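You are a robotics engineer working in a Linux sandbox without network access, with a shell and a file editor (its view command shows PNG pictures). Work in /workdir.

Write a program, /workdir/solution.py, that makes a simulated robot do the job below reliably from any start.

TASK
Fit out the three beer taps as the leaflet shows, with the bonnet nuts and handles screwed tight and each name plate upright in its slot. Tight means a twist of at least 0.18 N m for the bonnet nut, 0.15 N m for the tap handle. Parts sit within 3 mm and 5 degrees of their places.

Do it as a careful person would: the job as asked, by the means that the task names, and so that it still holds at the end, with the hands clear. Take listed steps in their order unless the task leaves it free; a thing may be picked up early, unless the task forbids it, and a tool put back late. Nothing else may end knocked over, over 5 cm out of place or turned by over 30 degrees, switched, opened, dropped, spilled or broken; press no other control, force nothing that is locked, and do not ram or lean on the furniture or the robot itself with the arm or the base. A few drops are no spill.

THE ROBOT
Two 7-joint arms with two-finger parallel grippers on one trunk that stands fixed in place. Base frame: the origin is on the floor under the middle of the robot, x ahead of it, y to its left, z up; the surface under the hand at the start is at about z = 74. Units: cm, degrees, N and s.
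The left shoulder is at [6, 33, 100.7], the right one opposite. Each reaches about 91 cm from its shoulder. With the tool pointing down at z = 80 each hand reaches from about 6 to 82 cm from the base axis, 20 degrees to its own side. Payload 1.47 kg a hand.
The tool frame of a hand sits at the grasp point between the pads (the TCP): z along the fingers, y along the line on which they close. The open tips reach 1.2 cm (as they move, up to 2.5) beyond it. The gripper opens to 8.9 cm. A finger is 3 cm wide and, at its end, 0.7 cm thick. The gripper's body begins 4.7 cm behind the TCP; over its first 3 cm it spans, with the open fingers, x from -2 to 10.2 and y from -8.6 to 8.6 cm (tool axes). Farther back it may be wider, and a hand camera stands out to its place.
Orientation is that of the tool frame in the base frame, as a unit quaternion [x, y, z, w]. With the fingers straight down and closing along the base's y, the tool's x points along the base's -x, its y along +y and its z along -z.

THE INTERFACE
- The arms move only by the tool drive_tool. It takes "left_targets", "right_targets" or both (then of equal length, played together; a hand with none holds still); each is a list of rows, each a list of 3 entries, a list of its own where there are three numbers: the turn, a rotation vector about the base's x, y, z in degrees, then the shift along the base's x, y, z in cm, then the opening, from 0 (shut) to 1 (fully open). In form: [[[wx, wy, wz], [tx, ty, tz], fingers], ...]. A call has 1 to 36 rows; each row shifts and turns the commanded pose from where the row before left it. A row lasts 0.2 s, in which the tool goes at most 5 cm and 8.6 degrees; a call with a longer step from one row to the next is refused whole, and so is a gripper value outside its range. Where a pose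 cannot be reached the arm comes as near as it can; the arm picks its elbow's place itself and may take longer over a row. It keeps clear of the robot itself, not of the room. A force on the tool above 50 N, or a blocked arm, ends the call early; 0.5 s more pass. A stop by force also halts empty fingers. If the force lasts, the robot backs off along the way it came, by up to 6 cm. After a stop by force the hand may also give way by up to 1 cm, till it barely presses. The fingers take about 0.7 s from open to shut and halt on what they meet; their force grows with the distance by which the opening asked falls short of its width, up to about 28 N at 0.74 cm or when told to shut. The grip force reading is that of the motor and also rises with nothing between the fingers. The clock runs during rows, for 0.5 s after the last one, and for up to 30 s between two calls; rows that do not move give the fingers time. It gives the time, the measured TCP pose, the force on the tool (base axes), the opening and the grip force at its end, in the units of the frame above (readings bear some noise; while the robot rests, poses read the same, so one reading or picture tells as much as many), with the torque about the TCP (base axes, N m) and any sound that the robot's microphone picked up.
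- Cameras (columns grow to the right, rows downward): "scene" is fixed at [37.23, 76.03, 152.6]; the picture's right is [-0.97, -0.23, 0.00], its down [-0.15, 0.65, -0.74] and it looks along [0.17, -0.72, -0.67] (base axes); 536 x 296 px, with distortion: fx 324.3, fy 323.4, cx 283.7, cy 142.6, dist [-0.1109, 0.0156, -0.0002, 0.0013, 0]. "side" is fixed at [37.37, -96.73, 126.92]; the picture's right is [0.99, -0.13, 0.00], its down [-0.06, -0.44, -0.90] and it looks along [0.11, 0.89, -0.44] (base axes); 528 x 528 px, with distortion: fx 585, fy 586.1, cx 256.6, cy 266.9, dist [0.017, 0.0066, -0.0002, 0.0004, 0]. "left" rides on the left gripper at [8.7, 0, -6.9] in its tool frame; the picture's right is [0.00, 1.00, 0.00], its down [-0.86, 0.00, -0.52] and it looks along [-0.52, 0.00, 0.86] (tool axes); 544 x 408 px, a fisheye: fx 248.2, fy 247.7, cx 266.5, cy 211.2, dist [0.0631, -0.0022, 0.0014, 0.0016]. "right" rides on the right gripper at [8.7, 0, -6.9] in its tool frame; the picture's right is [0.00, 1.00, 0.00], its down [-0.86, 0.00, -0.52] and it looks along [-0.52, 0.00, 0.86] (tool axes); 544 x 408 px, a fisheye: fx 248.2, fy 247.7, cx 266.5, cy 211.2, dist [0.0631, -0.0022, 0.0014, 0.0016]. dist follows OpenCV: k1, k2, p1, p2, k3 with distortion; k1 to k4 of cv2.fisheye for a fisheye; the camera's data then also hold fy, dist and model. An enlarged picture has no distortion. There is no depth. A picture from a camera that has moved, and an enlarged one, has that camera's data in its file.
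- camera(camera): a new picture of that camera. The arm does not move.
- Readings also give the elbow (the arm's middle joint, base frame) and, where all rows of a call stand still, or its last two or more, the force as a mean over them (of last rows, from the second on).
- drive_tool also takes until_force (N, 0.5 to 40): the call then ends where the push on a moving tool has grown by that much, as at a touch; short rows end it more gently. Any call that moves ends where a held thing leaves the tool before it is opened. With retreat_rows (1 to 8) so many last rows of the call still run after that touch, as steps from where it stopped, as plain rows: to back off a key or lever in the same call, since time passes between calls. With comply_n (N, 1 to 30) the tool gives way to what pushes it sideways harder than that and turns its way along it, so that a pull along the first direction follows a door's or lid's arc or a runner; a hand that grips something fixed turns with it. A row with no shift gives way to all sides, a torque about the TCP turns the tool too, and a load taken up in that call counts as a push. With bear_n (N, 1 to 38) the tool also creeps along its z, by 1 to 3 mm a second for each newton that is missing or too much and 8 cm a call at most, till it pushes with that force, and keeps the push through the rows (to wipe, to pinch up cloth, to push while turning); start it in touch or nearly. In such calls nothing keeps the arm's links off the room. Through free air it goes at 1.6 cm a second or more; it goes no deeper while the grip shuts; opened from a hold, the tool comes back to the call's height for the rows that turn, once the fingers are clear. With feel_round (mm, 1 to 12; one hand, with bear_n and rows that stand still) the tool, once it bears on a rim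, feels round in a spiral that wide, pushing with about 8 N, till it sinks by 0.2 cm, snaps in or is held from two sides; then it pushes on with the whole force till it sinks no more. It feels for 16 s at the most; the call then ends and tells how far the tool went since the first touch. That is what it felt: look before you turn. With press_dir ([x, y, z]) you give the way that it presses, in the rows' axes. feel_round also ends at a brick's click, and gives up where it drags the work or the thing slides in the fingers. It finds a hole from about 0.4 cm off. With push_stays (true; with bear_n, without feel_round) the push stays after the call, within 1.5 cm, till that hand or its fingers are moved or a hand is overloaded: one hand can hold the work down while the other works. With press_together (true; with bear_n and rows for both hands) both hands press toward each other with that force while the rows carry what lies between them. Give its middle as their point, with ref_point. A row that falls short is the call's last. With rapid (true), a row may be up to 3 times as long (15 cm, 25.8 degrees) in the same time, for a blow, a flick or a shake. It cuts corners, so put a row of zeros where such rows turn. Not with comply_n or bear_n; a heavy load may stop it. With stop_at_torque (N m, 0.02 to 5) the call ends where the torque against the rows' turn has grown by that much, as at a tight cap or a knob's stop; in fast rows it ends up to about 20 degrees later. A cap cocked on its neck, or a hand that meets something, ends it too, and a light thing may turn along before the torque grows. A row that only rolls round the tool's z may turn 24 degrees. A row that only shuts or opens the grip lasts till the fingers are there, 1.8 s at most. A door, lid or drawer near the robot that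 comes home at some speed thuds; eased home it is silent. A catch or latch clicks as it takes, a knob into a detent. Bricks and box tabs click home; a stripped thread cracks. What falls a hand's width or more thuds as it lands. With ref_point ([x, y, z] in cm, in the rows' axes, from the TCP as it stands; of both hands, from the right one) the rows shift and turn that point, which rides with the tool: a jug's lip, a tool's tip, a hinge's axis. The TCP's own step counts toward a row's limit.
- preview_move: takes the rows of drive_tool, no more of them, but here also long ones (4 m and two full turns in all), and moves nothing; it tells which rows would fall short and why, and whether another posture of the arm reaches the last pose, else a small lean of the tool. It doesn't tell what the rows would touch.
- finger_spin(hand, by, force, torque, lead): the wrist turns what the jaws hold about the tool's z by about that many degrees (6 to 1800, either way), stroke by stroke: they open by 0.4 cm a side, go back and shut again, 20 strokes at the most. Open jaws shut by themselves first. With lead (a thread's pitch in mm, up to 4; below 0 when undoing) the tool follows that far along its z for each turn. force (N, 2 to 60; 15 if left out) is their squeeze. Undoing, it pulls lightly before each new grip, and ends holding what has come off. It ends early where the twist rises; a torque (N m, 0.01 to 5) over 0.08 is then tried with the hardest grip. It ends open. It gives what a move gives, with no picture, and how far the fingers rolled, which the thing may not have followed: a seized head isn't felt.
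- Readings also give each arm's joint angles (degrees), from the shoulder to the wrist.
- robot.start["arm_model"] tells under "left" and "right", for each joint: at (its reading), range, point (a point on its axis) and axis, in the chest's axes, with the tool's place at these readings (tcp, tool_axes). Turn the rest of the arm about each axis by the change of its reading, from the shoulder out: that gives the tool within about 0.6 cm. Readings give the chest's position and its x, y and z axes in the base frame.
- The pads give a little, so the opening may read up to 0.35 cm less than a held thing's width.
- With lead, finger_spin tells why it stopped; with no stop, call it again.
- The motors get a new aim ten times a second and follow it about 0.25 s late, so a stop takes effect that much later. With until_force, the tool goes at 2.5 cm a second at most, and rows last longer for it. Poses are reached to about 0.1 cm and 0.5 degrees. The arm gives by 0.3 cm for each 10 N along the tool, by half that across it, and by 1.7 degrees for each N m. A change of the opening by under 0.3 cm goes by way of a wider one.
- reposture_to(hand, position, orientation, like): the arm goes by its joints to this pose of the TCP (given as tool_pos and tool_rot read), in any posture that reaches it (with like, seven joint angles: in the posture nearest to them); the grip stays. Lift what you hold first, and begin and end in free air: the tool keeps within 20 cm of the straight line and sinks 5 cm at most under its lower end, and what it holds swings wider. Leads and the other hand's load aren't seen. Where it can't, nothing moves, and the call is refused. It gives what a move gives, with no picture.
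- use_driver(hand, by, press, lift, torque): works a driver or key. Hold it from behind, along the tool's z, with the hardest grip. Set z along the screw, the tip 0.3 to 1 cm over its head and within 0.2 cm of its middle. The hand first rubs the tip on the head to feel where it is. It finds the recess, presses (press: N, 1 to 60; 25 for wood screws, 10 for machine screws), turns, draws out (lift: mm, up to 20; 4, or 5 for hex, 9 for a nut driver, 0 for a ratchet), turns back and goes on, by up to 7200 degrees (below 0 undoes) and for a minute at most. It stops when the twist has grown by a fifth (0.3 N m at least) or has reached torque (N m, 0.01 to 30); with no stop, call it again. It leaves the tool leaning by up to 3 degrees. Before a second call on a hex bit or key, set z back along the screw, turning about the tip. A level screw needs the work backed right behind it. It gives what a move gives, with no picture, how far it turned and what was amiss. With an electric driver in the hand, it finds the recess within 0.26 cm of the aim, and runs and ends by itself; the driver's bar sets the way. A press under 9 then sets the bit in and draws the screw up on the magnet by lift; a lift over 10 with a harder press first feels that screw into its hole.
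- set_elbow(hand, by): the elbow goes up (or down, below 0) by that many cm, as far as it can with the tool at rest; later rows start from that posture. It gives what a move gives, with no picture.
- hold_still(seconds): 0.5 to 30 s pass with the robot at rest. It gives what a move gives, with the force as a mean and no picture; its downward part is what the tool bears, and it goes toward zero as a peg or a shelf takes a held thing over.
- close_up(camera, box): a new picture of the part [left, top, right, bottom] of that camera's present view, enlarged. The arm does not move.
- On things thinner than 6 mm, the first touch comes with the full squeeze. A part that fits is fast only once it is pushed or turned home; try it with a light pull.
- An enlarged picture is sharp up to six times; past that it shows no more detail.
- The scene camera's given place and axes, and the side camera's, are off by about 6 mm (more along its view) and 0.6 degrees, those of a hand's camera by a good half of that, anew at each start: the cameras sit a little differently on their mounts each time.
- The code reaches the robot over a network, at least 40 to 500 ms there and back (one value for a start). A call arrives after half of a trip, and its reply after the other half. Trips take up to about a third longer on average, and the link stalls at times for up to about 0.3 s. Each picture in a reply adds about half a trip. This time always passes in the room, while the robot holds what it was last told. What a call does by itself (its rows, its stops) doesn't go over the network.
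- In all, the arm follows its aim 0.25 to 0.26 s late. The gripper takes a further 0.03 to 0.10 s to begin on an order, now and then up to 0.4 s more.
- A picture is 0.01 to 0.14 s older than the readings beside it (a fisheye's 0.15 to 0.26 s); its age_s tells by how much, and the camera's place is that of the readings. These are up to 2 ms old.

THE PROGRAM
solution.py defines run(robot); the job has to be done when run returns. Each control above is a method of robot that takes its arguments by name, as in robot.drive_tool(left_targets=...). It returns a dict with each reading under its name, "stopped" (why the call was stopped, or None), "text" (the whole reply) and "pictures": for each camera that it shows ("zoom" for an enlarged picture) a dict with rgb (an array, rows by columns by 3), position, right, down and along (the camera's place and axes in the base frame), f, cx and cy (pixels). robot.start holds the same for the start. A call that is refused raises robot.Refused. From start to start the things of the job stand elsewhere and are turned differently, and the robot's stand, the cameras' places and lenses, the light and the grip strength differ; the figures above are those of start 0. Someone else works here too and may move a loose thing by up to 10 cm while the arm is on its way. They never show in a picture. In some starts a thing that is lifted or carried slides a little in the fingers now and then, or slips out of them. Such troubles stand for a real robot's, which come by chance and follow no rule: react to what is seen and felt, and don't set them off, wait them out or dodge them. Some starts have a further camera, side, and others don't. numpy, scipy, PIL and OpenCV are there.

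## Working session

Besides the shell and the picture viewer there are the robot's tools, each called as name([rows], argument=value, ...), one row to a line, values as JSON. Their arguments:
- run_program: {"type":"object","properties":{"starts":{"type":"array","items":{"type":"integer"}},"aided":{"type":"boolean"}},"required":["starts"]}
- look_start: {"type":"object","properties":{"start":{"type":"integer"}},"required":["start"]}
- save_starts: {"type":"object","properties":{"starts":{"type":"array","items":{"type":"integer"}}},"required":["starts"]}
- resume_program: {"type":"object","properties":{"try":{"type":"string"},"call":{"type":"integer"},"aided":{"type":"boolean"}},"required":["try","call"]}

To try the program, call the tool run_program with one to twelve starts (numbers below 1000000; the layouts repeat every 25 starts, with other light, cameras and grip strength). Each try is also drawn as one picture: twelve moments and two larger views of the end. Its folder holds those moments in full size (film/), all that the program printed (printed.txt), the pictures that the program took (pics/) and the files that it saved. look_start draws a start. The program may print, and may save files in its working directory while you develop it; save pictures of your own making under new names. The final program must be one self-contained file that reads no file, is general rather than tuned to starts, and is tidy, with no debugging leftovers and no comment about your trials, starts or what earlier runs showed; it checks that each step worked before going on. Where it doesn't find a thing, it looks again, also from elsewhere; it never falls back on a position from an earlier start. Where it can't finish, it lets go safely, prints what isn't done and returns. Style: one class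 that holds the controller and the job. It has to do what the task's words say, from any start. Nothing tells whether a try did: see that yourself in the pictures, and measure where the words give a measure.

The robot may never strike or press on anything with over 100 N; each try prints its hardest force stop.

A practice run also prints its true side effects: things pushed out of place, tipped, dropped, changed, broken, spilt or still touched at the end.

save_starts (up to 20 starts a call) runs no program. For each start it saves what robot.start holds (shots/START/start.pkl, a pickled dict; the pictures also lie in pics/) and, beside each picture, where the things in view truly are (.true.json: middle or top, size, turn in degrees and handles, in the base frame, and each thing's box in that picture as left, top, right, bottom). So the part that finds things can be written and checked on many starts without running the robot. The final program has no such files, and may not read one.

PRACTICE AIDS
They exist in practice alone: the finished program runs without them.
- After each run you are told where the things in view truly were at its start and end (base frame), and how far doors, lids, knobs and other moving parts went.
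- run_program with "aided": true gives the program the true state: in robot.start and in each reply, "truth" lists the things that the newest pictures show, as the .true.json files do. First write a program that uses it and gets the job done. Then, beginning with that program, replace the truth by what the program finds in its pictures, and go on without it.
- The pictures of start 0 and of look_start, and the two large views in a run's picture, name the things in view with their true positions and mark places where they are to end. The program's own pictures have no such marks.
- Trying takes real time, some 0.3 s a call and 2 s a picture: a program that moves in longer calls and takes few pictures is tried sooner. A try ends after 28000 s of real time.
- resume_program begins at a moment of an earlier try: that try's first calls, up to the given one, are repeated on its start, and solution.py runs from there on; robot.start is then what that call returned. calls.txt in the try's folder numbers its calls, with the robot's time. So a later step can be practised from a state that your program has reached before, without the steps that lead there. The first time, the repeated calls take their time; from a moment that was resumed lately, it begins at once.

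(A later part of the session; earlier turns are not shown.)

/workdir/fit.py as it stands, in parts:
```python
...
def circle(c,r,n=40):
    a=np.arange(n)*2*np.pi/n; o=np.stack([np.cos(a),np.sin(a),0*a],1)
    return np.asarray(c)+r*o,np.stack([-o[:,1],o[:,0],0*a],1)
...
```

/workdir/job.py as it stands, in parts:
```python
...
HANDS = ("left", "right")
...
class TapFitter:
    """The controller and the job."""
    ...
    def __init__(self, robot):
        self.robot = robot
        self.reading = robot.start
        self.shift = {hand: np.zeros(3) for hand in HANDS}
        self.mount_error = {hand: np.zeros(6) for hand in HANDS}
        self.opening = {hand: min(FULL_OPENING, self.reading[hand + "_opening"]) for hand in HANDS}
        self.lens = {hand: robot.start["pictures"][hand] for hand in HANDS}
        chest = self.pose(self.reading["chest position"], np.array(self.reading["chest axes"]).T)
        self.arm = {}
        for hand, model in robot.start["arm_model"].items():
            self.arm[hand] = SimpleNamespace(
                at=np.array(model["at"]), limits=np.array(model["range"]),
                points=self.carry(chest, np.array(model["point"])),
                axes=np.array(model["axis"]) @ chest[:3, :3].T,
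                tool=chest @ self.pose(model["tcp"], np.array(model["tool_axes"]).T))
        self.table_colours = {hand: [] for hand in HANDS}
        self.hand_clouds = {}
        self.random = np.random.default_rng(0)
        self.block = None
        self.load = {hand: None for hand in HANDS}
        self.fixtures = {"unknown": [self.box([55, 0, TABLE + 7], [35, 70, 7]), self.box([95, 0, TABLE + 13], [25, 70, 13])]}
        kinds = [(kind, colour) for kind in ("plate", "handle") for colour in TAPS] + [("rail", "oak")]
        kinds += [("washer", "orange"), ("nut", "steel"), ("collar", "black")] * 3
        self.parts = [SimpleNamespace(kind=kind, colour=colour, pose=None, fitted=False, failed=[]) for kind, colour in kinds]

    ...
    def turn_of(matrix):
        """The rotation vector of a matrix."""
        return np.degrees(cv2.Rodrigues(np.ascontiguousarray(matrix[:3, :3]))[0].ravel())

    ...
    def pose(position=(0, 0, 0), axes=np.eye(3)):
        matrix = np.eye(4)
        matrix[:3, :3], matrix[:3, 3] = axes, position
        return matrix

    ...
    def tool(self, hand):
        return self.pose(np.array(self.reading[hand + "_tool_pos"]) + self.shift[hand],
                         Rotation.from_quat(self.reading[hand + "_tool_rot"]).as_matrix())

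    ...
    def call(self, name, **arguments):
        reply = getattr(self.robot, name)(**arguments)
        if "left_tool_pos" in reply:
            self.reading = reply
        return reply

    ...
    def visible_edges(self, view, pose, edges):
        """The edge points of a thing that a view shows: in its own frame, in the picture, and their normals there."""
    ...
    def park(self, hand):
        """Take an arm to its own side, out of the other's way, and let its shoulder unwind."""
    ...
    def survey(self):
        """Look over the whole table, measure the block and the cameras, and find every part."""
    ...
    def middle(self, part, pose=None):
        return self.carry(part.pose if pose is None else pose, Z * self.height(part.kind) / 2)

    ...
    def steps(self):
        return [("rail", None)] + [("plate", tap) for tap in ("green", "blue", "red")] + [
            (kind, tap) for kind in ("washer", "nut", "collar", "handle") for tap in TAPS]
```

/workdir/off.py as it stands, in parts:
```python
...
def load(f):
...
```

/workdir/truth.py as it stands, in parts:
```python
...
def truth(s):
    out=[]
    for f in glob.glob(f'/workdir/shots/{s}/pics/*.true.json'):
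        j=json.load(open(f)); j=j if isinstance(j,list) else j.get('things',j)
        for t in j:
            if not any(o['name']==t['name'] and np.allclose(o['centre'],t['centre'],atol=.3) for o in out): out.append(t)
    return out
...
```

```bash
cd /workdir && cat devjob.py off.py t11.py solution.py
```

```text
import sys,time,pickle; sys.path.insert(0,'/workdir')
from job import *
np.set_printoptions(suppress=True,precision=2,linewidth=200)
class Dev(TapFitter):
    def __init__(s,robot):
        s.log=[]; s.tag='start'; s.t0=time.time(); s.truths={}; TapFitter.__init__(s,robot)
    def call(s,name,**a):
        r=TapFitter.call(s,name,**a)
        if 'pictures' in r and r['pictures'] and name in('camera','close_up') and a['camera'] in HANDS:
            s.log.append(dict(tag=s.tag,hand=a['camera'],data=list(r['pictures'].values())[0],reading={k:v for k,v in s.reading.items() if k not in('pictures','arm_model')}))
        return r
    def save(s):
        pickle.dump(dict(start=s.robot.start,log=s.log),open('log.pkl','wb'))
    def msg(s): return [l for l in s.reading['text'].split('\n') if not l.startswith(('left_','right_','chest','clock','left joints','right joints'))]
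import pickle,glob,time,numpy as np
from job import *
np.set_printoptions(suppress=True,precision=2,linewidth=200)
class R: pass
def load(f):
    if isinstance(f,int): f=sorted(glob.glob(f'/workdir/runs/01[7-9]_start{f}/log.pkl')+glob.glob(f'/workdir/runs/020_start{f}/log.pkl'))[-1]
    D=pickle.load(open(f,'rb')); r=R(); r.start=D['start']; j=TapFitter(r); V={}
    for h in HANDS: V[h[0]+'s']=j.picture(h,j.lens[h])
    for e in D['log']:
        j.reading=e['reading']; t=e['tag']
        while t in V: t+='_'
        V[t]=j.picture(e['hand'],e['data']); V[t].reading=e['reading']
    return j,V,D
def draw(j,v,pose,edges,k=1,im=None,col=(0,255,0)):
    if im is None: im=cv2.resize(v.rgb[...,::-1],None,fx=k,fy=k,interpolation=cv2.INTER_CUBIC)
    for u in j.visible_edges(v,pose,edges)[1]: cv2.circle(im,tuple(int(x) for x in ((u+.5)*k-.5)*16),12,col,-1,cv2.LINE_AA,4)
    return im
def mont(ims,n,f='pics/m.png'):
    H=max(i.shape[0] for i in ims); W=max(i.shape[1] for i in ims); ims=[cv2.copyMakeBorder(i,0,H-i.shape[0],0,W-i.shape[1],0) for i in ims]
    while len(ims)%n: ims.append(ims[0]*0)
    cv2.imwrite(f,np.vstack([np.hstack(ims[i:i+n]) for i in range(0,len(ims),n)]))
import json
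TR=json.load(open('/workdir/truth.json'))
def nominal(s):
    g=min((t['centre'] for t in TR[str(s)] if t['name']=='name plate'),key=lambda c:c[0]); return np.array([*(np.array(g[:2])+[7.75,27]),74])
STARTS=[s for s in range(25) if s!=21]
def wide(j,V): return [j.develop(V[t]) for t in V if V[t].fisheye is not None]
def zooms(V): return [V[t] for t in V if V[t].fisheye is None and t!='leaf']
def prepared(s):
    j,V,D=load(s); j.block,j.mount_error,j.shift=pickle.load(open('/workdir/cal.pkl','rb'))[s]
    for v in V.values(): j.mounted(v)
    W=wide(j,V)+[j.develop(v) for v in zooms(V)]; j.fixtures={'taps':j.placed(j.block,j.tap_shapes())}; j.occlude(W,j.fixtures['taps']); j.find_furniture(W)
    return j,V,W
NAME={'rail':'slotted oak rail','plate':'name plate','handle':'tap handle','washer':'ball washer','nut':'bonnet nut','collar':'lever collar'}
def centre(j,p): return j.carry(p.pose,Z*(BOXES[p.kind][2] if p.kind in BOXES else np.max(PROFILES[p.kind],0)[1]/2))
from off import *
import sys
C=pickle.load(open('cal.pkl','rb')); P=pickle.load(open('parts.pkl','rb'))
for s in [int(a) for a in sys.argv[1:]] or STARTS:
    j,V,D=load(s); j.block,j.mount_error,j.shift=C[s]; j.parts,j.fixtures=P[s]; t0=time.time()
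    j.fixtures['pegs']=j.placed(j.shifted(j.fixtures['boards'][0].pose,-.45*Z),[j.rod(PEG*i*[1,1,0],PEG*[i,i,1],.9) for i in(-1,0,1)])
    for p in j.parts: p.fitted=False; p.failed=[]
    msg=[]
    for k,tap in j.steps():
        p=j.choose_part(k,tap); t=j.seat(k,tap); r=next(j.transfers(p,t),None); c=j.middle(p)-j.block[:3,3]
        if r is None:
            fx=[x for g in j.fixtures.values() for x in g]
            msg.append(f'NO({k} {tap} {c[:2].round(1)} free {len(j.free_grasps(p,j.obstacles(without=[p])))} fixt {len(j.free_grasps(p,fx))})')
        else:
            pitch=round(np.degrees(np.arcsin(r[1][2,0])))
            if pitch: msg.append(f'{k[0]}{r[0][0]}{pitch}')
        p.pose=t.pose; p.fitted=True
    print(s,f'{time.time()-t0:.0f}s',*msg,flush=True)
import sys; sys.path.insert(0,'/workdir')
from devjob import *
def run(robot):
    j=Dev(robot); T=time.strftime('%H:%M:%S')
    pl=[t['centre'] for t in robot.start['truth'] if t['name']=='name plate']; B=np.array([*(np.array(min(pl)[:2])+[7.75,27]),0])
    def view(h,tag,eye,tg,yaw,zoom=None):
        j.tag=tag; q0=j.joints(h)
        try: ok=j.view_from(h,eye,tg,yaw)
        except j.Setback as e: ok=str(e)
        e=j.tool(h)[:3,3]-j.aim[h][:3,3]
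        if ok is not True: print(tag,ok,j.msg())
        j.snapshot(h) if zoom is None else j.close_up(h,np.array(tg,float),zoom)
        print(tag,ok,j.reading['clock'],j.joints(h),e,j.tool(h)[:3,3]-j.aim[h][:3,3],file=log,flush=True)
    log=open('joints.txt','w')
    view('right','r0',[38,-42,113],[42,-42,74],None)
    view('left','l1',[38,10,113],[44,10,74],None)
    view('left','l3',[74,12,115],[70,12,74],150)
    j.tag='leaf'; j.close_up('left',B+[17,20,80],17)
    view('left','l2',[72,42,115],[70,42,74],180)
    j.fixtures={'a':[j.box(B+[-10,0,80],[18,70,6]),j.box(B+[28,30,87],[16,40,14])]}
    view('left','lc',B+[2,4,110],B+[-2,5,84],180,15)
    view('left','lb',B+[-10,24,104],B+[-3,8,84],-90,15)
    view('left','la',B+[-24,6,100],B+[-5,3,81],20,16)
    view('left','l0',[38,42,113],[42,42,74],90)
    view('right','r2',[74,-42,115],[72,-42,74],180)
    view('right','r3',[76,-14,115],[72,-14,74],210)
    view('right','rc',B+[2,-4,110],B+[-2,-5,84],180,15)
    view('right','rb',B+[-10,-24,104],B+[-3,-8,84],90,15)
    view('right','ra',B+[-24,-6,100],B+[-5,-3,81],-20,16)
    view('right','r1',[38,-12,113],[44,-12,74],-60)
    a=j.shifted(j.aim['right'],[8,-25,0]); j.follow('right',j.line(j.aim['right'],a))
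    for i in range(5): print(j.reading['clock'],j.tool('right')[:3,3]-a[:3,3],file=log); j.call('hold_still',seconds=.5)
    t=j.reading['clock']; a=j.pose([50,-10,106],j.downward(170))
    r=j.call('reposture_to',hand='right',position=a[:3,3].tolist(),orientation=Rotation.from_matrix(a[:3,:3]).as_quat().tolist(),like=j.posture('right',a).tolist())
    print('repost',r['clock']-t,j.joints('right'),j.tool('right')[:3,3]-a[:3,3],j.msg(),file=log)
    print(T,time.strftime('%H:%M:%S'),j.reading['clock']); j.save()
```

```bash
cd /workdir && ls runs | tail -30 && d=$(ls -d runs/019* | head -1) && ls $d && head -20 $d/calls.txt | cut -c1-200 && cat $d/printed.txt | head
```

```text
015_start0
016_start0
017_start0
017_start10
017_start17
017_start5
018_start0
018_start1
018_start10
018_start11
018_start2
018_start3
018_start4
018_start5
018_start6
018_start7
018_start8
018_start9
019_start12
019_start13
019_start14
019_start15
019_start16
019_start17
019_start18
019_start19
019_start20
019_start22
019_start23
019_start24
calls.txt
film
film.png
joints.txt
log.pkl
pics
printed.txt
solution.py
1 8.0 s drive_tool
2 10.8 s drive_tool
3 11.1 s camera
4 13.1 s drive_tool
5 13.3 s camera
6 19.1 s drive_tool
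7 19.4 s camera
8 19.9 s close_up
9 22.8 s drive_tool
10 23.1 s camera
11 26.3 s drive_tool
12 26.6 s close_up
13 30.8 s drive_tool
14 31.1 s close_up
15 39.3 s drive_tool
16 40.3 s drive_tool
17 40.6 s close_up
18 44.4 s drive_tool
19 44.7 s camera
20 50.6 s drive_tool
20:07:13 20:09:13 87.7
```

```bash
cd /workdir && cat lay.txt | cut -c1-400 | head -60
```

```text
== 0 ['scene', 'right', 'left', 'side'] [37.55, 11.12, 109.76] [40.08, -23.16, 103.82] [-0.0, 0.0, 100.69] [ 37.23  76.03 152.6 ]
    ball washer (50.5, 1.0, 74.4) [1.7, 1.6, 0.8] -127.0 0 [74.0, 74.8] 
    ball washer (53.8, -11.1, 74.4) [1.7, 1.6, 0.8] -88.0 0 [74.0, 74.8] 
    ball washer (55.6, 20.5, 74.4) [1.7, 1.6, 0.8] 121.0 0 [74.0, 74.8] 
    bonnet nut (36.6, 3.0, 75.0) [2.7, 2.7, 2.0] 18.0 0 [74.0, 76.0] 
    bonnet nut (48.7, -20.5, 75.0) [2.7, 2.7, 2.0] 22.0 0 [74.0, 76.0] 
    bonnet nut (62.5, -48.8, 75.0) [2.7, 2.7, 2.0] 9.0 0 [74.0, 76.0] 
    lever collar (35.4, 13.1, 74.5) [1.9, 1.8, 1.1] -86.0 0 [74.0, 75.1] 
    lever collar (52.8, 6.4, 74.5) [1.9, 1.8, 1.1] -14.0 0 [74.0, 75.1] 
    lever collar (65.6, 23.2, 74.5) [1.9, 1.8, 1.1] -19.0 0 [74.0, 75.1] 
    name plate (57.0, -26.0, 77.6) [6.0, 0.5, 6.0] -90.0 0 [74.6, 80.6] 
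    name plate (62.0, -31.0, 77.6) [6.0, 0.5, 6.0] -90.0 0 [74.6, 80.6] 
    name plate (67.0, -36.0, 77.6) [6.0, 0.5, 6.0] -90.0 0 [74.6, 80.6] 
    slotted oak rail (43.5, 1.9, 74.8) [34.8, 5.4, 1.6] -89.0 0 [74.0, 75.6] 
    tap handle (49.9, 29.8, 78.7) [2.8, 2.8, 9.5] 33.0 0 [74.0, 83.5] 
    tap handle (65.6, 37.0, 79.6) [2.8, 2.8, 9.5] 131.0 0 [74.9, 84.4] 
    tap handle (67.8, 31.1, 79.6) [2.8, 2.8, 9.5] -98.0 0 [74.9, 84.4] 
== 1 ['scene', 'right', 'left', 'side'] [45.59, -7.94, 104.68] [37.48, -54.61, 111.08] [-0.01, 0.02, 100.7] [ 22.3  -15.33 188.07]
    ball washer (42.7, 1.6, 74.4) [1.7, 1.6, 0.8] -61.0 0 [74.0, 74.8] 
    ball washer (50.9, -16.1, 74.4) [1.7, 1.6, 0.8] 178.0 0 [74.0, 74.8] 
    ball washer (51.8, -4.3, 74.4) [1.7, 1.6, 0.8] 39.0 0 [74.0, 74.8] 
    bonnet nut (42.7, -55.8, 75.0) [2.7, 2.7, 2.0] -6.0 0 [74.0, 76.0] 
    bonnet nut (49.6, -51.8, 75.0) [2.7, 2.7, 2.0] 57.0 0 [74.0, 76.0] 
    bonnet nut (62.7, -62.2, 75.0) [2.7, 2.7, 2.0] 159.0 0 [74.0, 76.0] 
    lever collar (38.6, 7.4, 74.5) [1.9, 1.8, 1.1] 121.0 0 [74.0, 75.1] 
    lever collar (43.3, 24.2, 74.5) [1.9, 1.8, 1.1] -64.0 0 [74.0, 75.1] 
    lever collar (47.5, 14.5, 74.5) [1.9, 1.8, 1.1] 105.0 0 [74.0, 75.1] 
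    name plate (57.0, -41.0, 77.6) [6.0, 0.5, 6.0] -90.0 0 [74.6, 80.6] 
    name plate (62.0, -46.0, 77.6) [6.0, 0.5, 6.0] -90.0 0 [74.6, 80.6] 
    name plate (67.0, -51.0, 77.6) [6.0, 0.5, 6.0] -90.0 0 [74.6, 80.6] 
    slotted oak rail (39.8, -22.3, 74.8) [34.8, 5.4, 1.6] -98.0 0 [74.0, 75.6] 
    tap handle (38.0, 13.8, 78.7) [2.8, 2.8, 9.5] -30.0 0 [74.0, 83.5] 
    tap handle (48.3, 20.1, 78.7) [2.8, 2.8, 9.5] -180.0 0 [74.0, 83.5] 
    tap handle (68.8, 7.5, 75.3) [2.8, 2.8, 9.5] 139.0 89 [73.2, 77.4] 
== 2 ['scene', 'right', 'left', 'side'] [44.45, 12.95, 105.65] [42.77, -17.76, 106.61] [0.02, -0.0, 100.7] [  4.2   81.34 151.6 ]
    ball washer (45.9, 45.6, 74.4) [1.7, 1.6, 0.8] 69.0 0 [74.0, 74.8] 
    ball washer (49.5, 33.9, 74.4) [1.7, 1.6, 0.8] -179.0 0 [74.0, 74.8] 
    ball washer (53.5, 16.7, 74.4) [1.7, 1.6, 0.8] -32.0 0 [74.0, 74.8] 
    bonnet nut (40.9, -20.9, 75.0) [2.7, 2.7, 2.0] -94.0 0 [74.0, 76.0] 
    bonnet nut (61.8, -37.4, 75.0) [2.7, 2.7, 2.0] -154.0 0 [74.0, 76.0] 
    bonnet nut (77.3, -14.5, 75.0) [2.7, 2.7, 2.0] 175.0 0 [74.0, 76.0] 
    lever collar (31.4, 9.1, 74.5) [1.9, 1.8, 1.1] -89.0 0 [74.0, 75.1] 
    lever collar (45.6, 23.8, 74.5) [1.9, 1.8, 1.1] 59.0 0 [74.0, 75.1] 
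    lever collar (59.6, 53.2, 74.5) [1.9, 1.8, 1.1] -30.0 0 [74.0, 75.1] 
    name plate (52.0, -16.0, 77.6) [6.0, 0.5, 6.0] -90.0 0 [74.6, 80.6] 
    name plate (57.0, -21.0, 77.6) [6.0, 0.5, 6.0] -90.0 0 [74.6, 80.6] 
    name plate (62.0, -26.0, 77.6) [6.0, 0.5, 6.0] -90.0 0 [74.6, 80.6] 
    slotted oak rail (38.1, 12.7, 74.8) [34.8, 5.4, 1.6] -86.0 0 [74.0, 75.6] 
    tap handle (30.6, 35.6, 78.7) [2.8, 2.8, 9.5] -108.0 0 [74.0, 83.5] 
    tap handle (41.4, 36.4, 78.7) [2.8, 2.8, 9.5] -78.0 0 [74.0, 83.5] 
    tap handle (43.5, 50.5, 78.7) [2.8, 2.8, 9.5] -1.0 0 [74.0, 83.5] 
== 3 ['scene', 'right', 'left', 'side'] [38.36, 7.9, 111.96] [42.36, -25.32, 109.64] [-0.01, 0.01, 100.71] [ 11.14  78.65 152.24]
    ball washer (35.6, 18.0, 74.4) [1.7, 1.6, 0.8] -17.0 0 [74.0, 74.8] 
    ball washer (45.2, 41.0, 74.4) [1.7, 1.6, 0.8] 89.0 0 [74.0, 74.8] 
    ball washer (55.1, 36.5, 74.4) [1.7, 1.6, 0.8] -61.0 0 [74.0, 74.8] 
    bonnet nut (36.4, -9.7, 75.0) [2.7, 2.7, 2.0] -34.0 0 [74.0, 76.0] 
    bonnet nut (49.0, -18.4, 75.0) [2.7, 2.7, 2.0] 41.0 0 [74.0, 76.0] 
    bonnet nut (57.9, -36.4, 75.0) [2.7, 2.7, 2.0] -33.0 0 [74.0, 76.0] 
    lever collar (52.1, -0.3, 74.5) [1.9, 1.8, 1.1] 110.0 0 [74.0, 75.1] 
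    lever collar (52.3, 19.1, 74.5) [1.9, 1.8, 1.1] 180.0 0 [74.0, 75.1] 
```

```bash
cd /workdir && cat >> job.py <<'EOF'

    def work(self):
        self.survey()
        for kind, tap in self.steps():
            self.fit_part(kind, tap)
        for hand in HANDS:
            self.park(hand)


def run(robot):
    TapFitter(robot).work()
EOF
cat > devjob.py <<'EOF'
import sys,time,pickle,os,traceback; sys.path.insert(0,'/workdir')
from job import *
np.set_printoptions(suppress=True,precision=2,linewidth=220)
NAME={'rail':'slotted oak rail','plate':'name plate','handle':'tap handle','washer':'ball washer','nut':'bonnet nut','collar':'lever collar'}
class Dev(TapFitter):
    def __init__(s,robot,resume=None):
        s.robot=robot
        if resume:
            s.__dict__.update(pickle.load(open(resume,'rb'))); s.reading=robot.start; s.hand_clouds={}
        else:
            s.n=0; s.truth={}; s.views=[]; TapFitter.__init__(s,robot)
        s.out=open('log.txt','w'); s.views=[]; os.makedirs('ov',exist_ok=True); s.cpu=time.process_time()
    def call(s,name,**a):
        cpu=time.process_time()-s.cpu
        s.n+=1
        try: r=TapFitter.call(s,name,**a)
        except Exception as e:
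            s.note('REFUSED',name,e); raise
        s.cpu=time.process_time()
        if r.get('truth'): s.truth=r['truth']
        if r.get('pictures') and name in('camera','close_up') and a['camera'] in HANDS:
            s.last_pic=dict(n=s.n,hand=a['camera'],data=list(r['pictures'].values())[0],reading={k:v for k,v in s.reading.items() if k not in('pictures','arm_model','truth')})
            s.views.append(s.last_pic)
        h='left' if 'left_targets' in a else 'right' if 'right_targets' in a else a.get('hand')
        if h and 'left_tool_pos' in r:
            o={k:v for k,v in a.items() if not k.endswith('targets') and k not in('position','orientation','like','hand')}
            T=s.tool(h); rel=T[:3,3]-(s.block[:3,3] if s.block is not None else 0)
            print(f"   #{s.n} t{r['clock']} cpu{cpu:.1f} {name[:6]} {h[0]} rows{len(a.get(h+'_targets',[]))} {o} rel{rel} z{T[:3,2]} op{r[h+'_opening']} F{r[h+'_force']} M{r[h+'_wrist_torque']} j{np.round(r[h+'_joint angles']).astype(int)} {r['stopped'] or ''} {s.msg()}",file=s.out,flush=True)
        return r
    def msg(s): return [l for l in s.reading['text'].split('\n') if not l.startswith(('left_','right_','chest','clock','left joints','right joints','truth'))]
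    def note(s,*w): print(f'#{s.n} t{s.reading["clock"]}',*w,file=s.out,flush=True)
    def true_error(s,part,pose):
        c=s.middle(part,pose); ts=[np.array(t['centre'])-c for t in (s.truth or []) if t.get('name')==NAME[part.kind] and 'centre' in t]
        return min(ts,key=np.linalg.norm) if ts else None
    def seen_at(s,v,part,pose,edges,share):
        im=cv2.resize(v.rgb[...,::-1],None,fx=1,fy=1)
        for u in s.visible_edges(v,pose,edges)[1]: cv2.circle(im,tuple(int(x) for x in u*16),12,(0,255,0),-1,cv2.LINE_AA,4)
        cv2.putText(im,f'{s.n} {part.kind} {share:.2f}',(5,20),0,.6,(0,0,255),2)
        cv2.imwrite(f'ov/{s.n:04d}_{part.kind}.jpg',im)
        held=any(part is p for p in s.load.values()); old=v.tool@part.in_hand if held else part.pose
        s.last_pic.update(kind=part.kind,held=held,old=old,pose=pose,truth=s.truth)
        s.note('seen',part.kind,'held' if held else '',f'{share:.2f}','moved',pose[:3,3]-old[:3,3],s.turn_of(pose@np.linalg.inv(old)),'true',s.true_error(part,pose))
    def checkpoint(s,tag):
        pickle.dump({k:v for k,v in s.__dict__.items() if k not in('robot','out','views','reading','hand_clouds','last_pic')},open(f'ck{s.n}.pkl','wb'))
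        s.note('=====',tag)
    def fit_part(s,kind,tap):
        s.checkpoint(f'{kind} {tap}')
        try: return TapFitter.fit_part(s,kind,tap)
        except s.Setback as e:
            s.note('SETBACK',e); raise
    def save(s):
        pickle.dump(dict(start=s.robot.start,log=s.views),open('log.pkl','wb'))
def go(robot,resume=None,body=None):
    j=Dev(robot,resume)
    try: body(j) if body else j.work()
    except Exception as e:
        j.note(traceback.format_exc()); print('ERR',j.n,repr(e)[:200])
    j.save()
EOF
cat > solution.py <<'EOF'
import sys; sys.path.insert(0,'/workdir')
from devjob import *
def run(robot): go(robot)
EOF
python - <<'EOF'
import json
T=json.load(open('/workdir/truth.json')); print(T['0'][0])
import pickle
d=pickle.load(open('/workdir/runs/019_start12/log.pkl','rb')); print(d['start']['truth'][0])
EOF
sed -i 's/p.pose=t.pose; p.fitted=True/p.pose=j.shifted(t.pose,-Z*.65*(k in THREADS)); p.fitted=True/' t11.py; python t11.py 4 6 8 11
```

```text
{'name': 'slotted oak rail', 'centre': [43.5, 1.9, 74.8], 'size': [34.8, 5.4, 1.6], 'yaw': -89.0, 'tilt': 0, 'foot_top_z': [74.0, 75.6], 'box': [200, 244, 247, 339]}
{'name': 'slotted oak rail', 'centre': [41.5, 10.9, 74.8], 'size': [34.8, 5.4, 1.6], 'yaw': -124.0, 'tilt': 0, 'foot_top_z': [74.0, 75.6]}
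4 5s pr15 wl-15 nl-30
6 4s wl-15 nr-15 cl-15
8 5s pr-30 nr-30 cl-15 hl-15
11 5s pr15
```

run_program(starts=[4,6,8,11], aided=true)

```text
start 4: the program ran to its end; ended at 355 s after 131 calls; force stops 0; side effects: none; picture: runs/020_start4/film.png
truly, at the start (base frame, cm): slotted oak rail middle [47.0, 4.8, 74.8], turned -88.0 degrees; ball washer middle [46.4, 30.1, 74.4], turned -121.0 degrees; lever collar middle [38.6, -13.6, 74.5], turned 90.0 degrees; name plate middle [67.0, -36.0, 77.6], turned -90.0 degrees; ball washer middle [45.8, 33.9, 74.4], turned 93.0 degrees; lever collar middle [46.1, 43.6, 74.5], turned 170.0 degrees; name plate middle [57.0, -26.0, 77.6], turned -90.0 degrees; ball washer middle [59.1, 17.6, 74.4], turned 134.0 degrees; lever collar middle [35.6, 17.1, 74.5], turned 81.0 degrees; name plate middle [62.0, -31.0, 77.6], turned -90.0 degrees; bonnet nut middle [50.4, -40.4, 75.0], turned -161.0 degrees; tap handle middle [67.4, 46.0, 78.7], turned 85.0 degrees; bonnet nut middle [78.1, -1.2, 75.0], turned 10.0 degrees; tap handle middle [50.9, 36.9, 78.7], turned 51.0 degrees; bonnet nut middle [51.3, -20.0, 75.0], turned -173.0 degrees; tap handle middle [56.2, 30.6, 79.6], turned -143.0 degrees
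truly, at the end (base frame, cm): slotted oak rail middle [64.6, 1.0, 84.8], turned -90.0 degrees; ball washer middle [56.7, 1.0, 83.2], turned -120.0 degrees; lever collar middle [38.6, -13.6, 74.5], turned 90.0 degrees; name plate middle [64.6, 10.9, 87.0], turned -91.0 degrees; ball washer middle [56.8, 10.9, 83.2], turned 94.0 degrees; lever collar middle [46.1, 43.6, 74.5], turned 170.0 degrees; name plate middle [64.7, 1.0, 87.0], turned -90.0 degrees; ball washer middle [59.1, 17.6, 74.4], turned 134.0 degrees; lever collar middle [35.6, 17.1, 74.5], turned 81.0 degrees; name plate middle [64.6, -9.0, 87.0], turned -90.0 degrees; bonnet nut middle [50.4, -40.4, 75.0], turned -161.0 degrees; tap handle middle [67.4, 46.0, 78.7], turned 85.0 degrees; bonnet nut middle [78.1, -1.2, 75.0], turned 10.0 degrees; tap handle middle [50.9, 36.9, 78.7], turned 51.0 degrees; bonnet nut middle [51.3, -20.0, 75.0], turned -173.0 degrees; tap handle middle [56.2, 30.6, 79.6], turned -143.0 degrees
ERR 131 Setback('no way to take the washer')

start 6: the program ran to its end; ended at 236 s after 88 calls; force stops 0; side effects: tap plate0 is still touched; picture: runs/020_start6/film.png
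truly, at the start (base frame, cm): slotted oak rail middle [35.8, 5.4, 74.8], turned 83.0 degrees; ball washer middle [46.8, 38.6, 74.4], turned -99.0 degrees; lever collar middle [44.4, 44.6, 74.5], turned -45.0 degrees; name plate middle [62.0, -36.0, 77.6], turned -90.0 degrees; ball washer middle [56.0, 23.4, 74.4], turned 76.0 degrees; lever collar middle [39.2, 33.8, 74.5], turned 36.0 degrees; name plate middle [52.0, -26.0, 77.6], turned -90.0 degrees; ball washer middle [42.6, 28.7, 74.4], turned 40.0 degrees; lever collar middle [47.9, 51.1, 74.5], turned -46.0 degrees; name plate middle [57.0, -31.0, 77.6], turned -90.0 degrees; bonnet nut middle [71.4, -19.8, 75.0], turned 110.0 degrees; tap handle middle [31.3, 29.3, 78.7], turned 71.0 degrees; bonnet nut middle [47.8, -18.9, 75.0], turned 10.0 degrees; tap handle middle [35.9, 36.8, 78.7], turned 10.0 degrees; bonnet nut middle [79.4, -23.4, 75.0], turned -151.0 degrees; tap handle middle [57.8, 40.6, 79.6], turned 28.0 degrees
truly, at the end (base frame, cm): slotted oak rail middle [59.7, 1.1, 84.8], turned 90.0 degrees; ball washer middle [46.8, 38.6, 74.4], turned -99.0 degrees; lever collar middle [44.4, 44.6, 74.5], turned -45.0 degrees; name plate middle [62.0, -36.1, 81.5], turned -90.0 degrees; ball washer middle [56.0, 23.4, 74.4], turned 76.0 degrees; lever collar middle [39.2, 33.8, 74.5], turned 36.0 degrees; name plate middle [59.7, 1.0, 87.0], turned -90.0 degrees; ball washer middle [42.6, 28.7, 74.4], turned 40.0 degrees; lever collar middle [47.9, 51.1, 74.5], turned -46.0 degrees; name plate middle [59.8, -8.9, 87.0], turned -90.0 degrees; bonnet nut middle [71.4, -19.8, 75.0], turned 110.0 degrees; tap handle middle [31.3, 29.3, 78.7], turned 71.0 degrees; bonnet nut middle [47.8,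 -18.9, 75.0], turned 10.0 degrees; tap handle middle [35.9, 36.8, 78.7], turned 10.0 degrees; bonnet nut middle [79.4, -23.4, 75.0], turned -151.0 degrees; tap handle middle [57.8, 40.6, 79.6], turned 28.0 degrees
ERR 88 Setback('no free way for the right arm')

start 8: the program ran to its end; ended at 153 s after 64 calls; force stops 0; side effects: tap plate1 is still touched; picture: runs/020_start8/film.png
truly, at the start (base frame, cm): slotted oak rail middle [39.3, 9.7, 74.8], turned -96.0 degrees; ball washer middle [39.7, 44.9, 74.4], turned 147.0 degrees; lever collar middle [30.4, 5.3, 74.5], turned 140.0 degrees; name plate middle [62.0, -26.0, 77.6], turned -90.0 degrees; ball washer middle [28.9, 16.2, 74.4], turned 104.0 degrees; lever collar middle [47.4, 24.4, 74.5], turned 127.0 degrees; name plate middle [52.0, -16.0, 77.6], turned -90.0 degrees; ball washer middle [46.5, 28.6, 74.4], turned 127.0 degrees; lever collar middle [38.9, 32.7, 74.5], turned -91.0 degrees; name plate middle [57.0, -21.0, 77.6], turned -90.0 degrees; bonnet nut middle [55.6, -34.8, 75.0], turned 96.0 degrees; tap handle middle [55.1, 43.9, 79.6], turned 168.0 degrees; bonnet nut middle [45.9, -19.4, 75.0], turned -70.0 degrees; tap handle middle [31.1, 21.7, 78.7], turned 99.0 degrees; bonnet nut middle [81.5, -8.2, 75.0], turned -111.0 degrees; tap handle middle [47.2, 16.8, 78.7], turned -71.0 degrees
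truly, at the end (base frame, cm): slotted oak rail middle [59.7, 11.0, 84.8], turned -90.0 degrees; ball washer middle [39.7, 44.9, 74.4], turned 147.0 degrees; lever collar middle [30.4, 5.3, 74.5], turned 140.0 degrees; name plate middle [62.0, -26.0, 77.6], turned -90.0 degrees; ball washer middle [28.9, 16.2, 74.4], turned 104.0 degrees; lever collar middle [47.4, 24.4, 74.5], turned 127.0 degrees; name plate middle [52.1, -15.8, 81.7], turned -90.0 degrees; ball washer middle [46.5, 28.6, 74.4], turned 127.0 degrees; lever collar middle [38.9, 32.7, 74.5], turned -91.0 degrees; name plate middle [57.0, -21.0, 77.6], turned -90.0 degrees; bonnet nut middle [55.6, -34.8, 75.0], turned 96.0 degrees; tap handle middle [55.1, 43.9, 79.6], turned 168.0 degrees; bonnet nut middle [45.9, -19.4, 75.0], turned -70.0 degrees; tap handle middle [31.1, 21.7, 78.7], turned 99.0 degrees; bonnet nut middle [81.5, -8.2, 75.0], turned -111.0 degrees; tap handle middle [47.2, 16.8, 78.7], turned -71.0 degrees
ERR 64 Setback('no free way for the right arm')

start 11: the program ran to its end; ended at 3156 s after 2106 calls; force stops 0; side effects: tap bonnet2 is still touched; picture: runs/020_start11/film.png
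truly, at the start (base frame, cm): slotted oak rail middle [46.0, -10.2, 74.8], turned -88.0 degrees; ball washer middle [53.6, 36.6, 74.4], turned 146.0 degrees; lever collar middle [41.0, 36.7, 74.5], turned -135.0 degrees; name plate middle [67.0, -36.0, 77.6], turned -90.0 degrees; ball washer middle [54.2, 52.2, 74.4], turned 146.0 degrees; lever collar middle [39.5, 8.7, 74.5], turned -3.0 degrees; name plate middle [57.0, -26.0, 77.6], turned -90.0 degrees; ball washer middle [65.0, 48.5, 74.4], turned 178.0 degrees; lever collar middle [53.1, 21.6, 74.5], turned -75.0 degrees; name plate middle [62.0, -31.0, 77.6], turned -90.0 degrees; bonnet nut middle [38.4, -14.8, 75.0], turned 163.0 degrees; tap handle middle [54.4, 5.0, 78.7], turned 134.0 degrees; bonnet nut middle [43.1, -40.9, 75.0], turned -80.0 degrees; tap handle middle [37.3, 25.3, 78.7], turned 74.0 degrees; bonnet nut middle [58.3, -18.3, 75.0], turned 174.0 degrees; tap handle middle [40.3, 32.0, 78.7], turned 7.0 degrees
truly, at the end (base frame, cm): slotted oak rail middle [64.6, 1.0, 84.8], turned -90.0 degrees; ball washer middle [56.8, -9.0, 83.2], turned 145.0 degrees; lever collar middle [41.0, 36.7, 74.5], turned -135.0 degrees; name plate middle [64.6, 10.9, 87.0], turned -90.0 degrees; ball washer middle [56.7, 11.1, 83.2], turned 147.0 degrees; lever collar middle [39.5, 8.7, 74.5], turned -3.0 degrees; name plate middle [64.7, 1.0, 87.0], turned -90.0 degrees; ball washer middle [56.9, 1.1, 83.2], turned 177.0 degrees; lever collar middle [53.1, 21.6, 74.5], turned -75.0 degrees; name plate middle [64.7, -9.0, 87.0], turned -90.0 degrees; bonnet nut middle [56.8, 11.0, 83.0], turned 127.0 degrees; tap handle middle [54.4, 5.0, 78.7], turned 134.0 degrees; bonnet nut middle [43.1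, -40.9, 75.0], turned -80.0 degrees; tap handle middle [37.3, 25.3, 78.7], turned 74.0 degrees; bonnet nut middle [58.3, -18.3, 79.1], turned 174.0 degrees; tap handle middle [40.3, 32.0, 78.7], turned 7.0 degrees
ERR 2106 Setback('no free way for the right arm')
```

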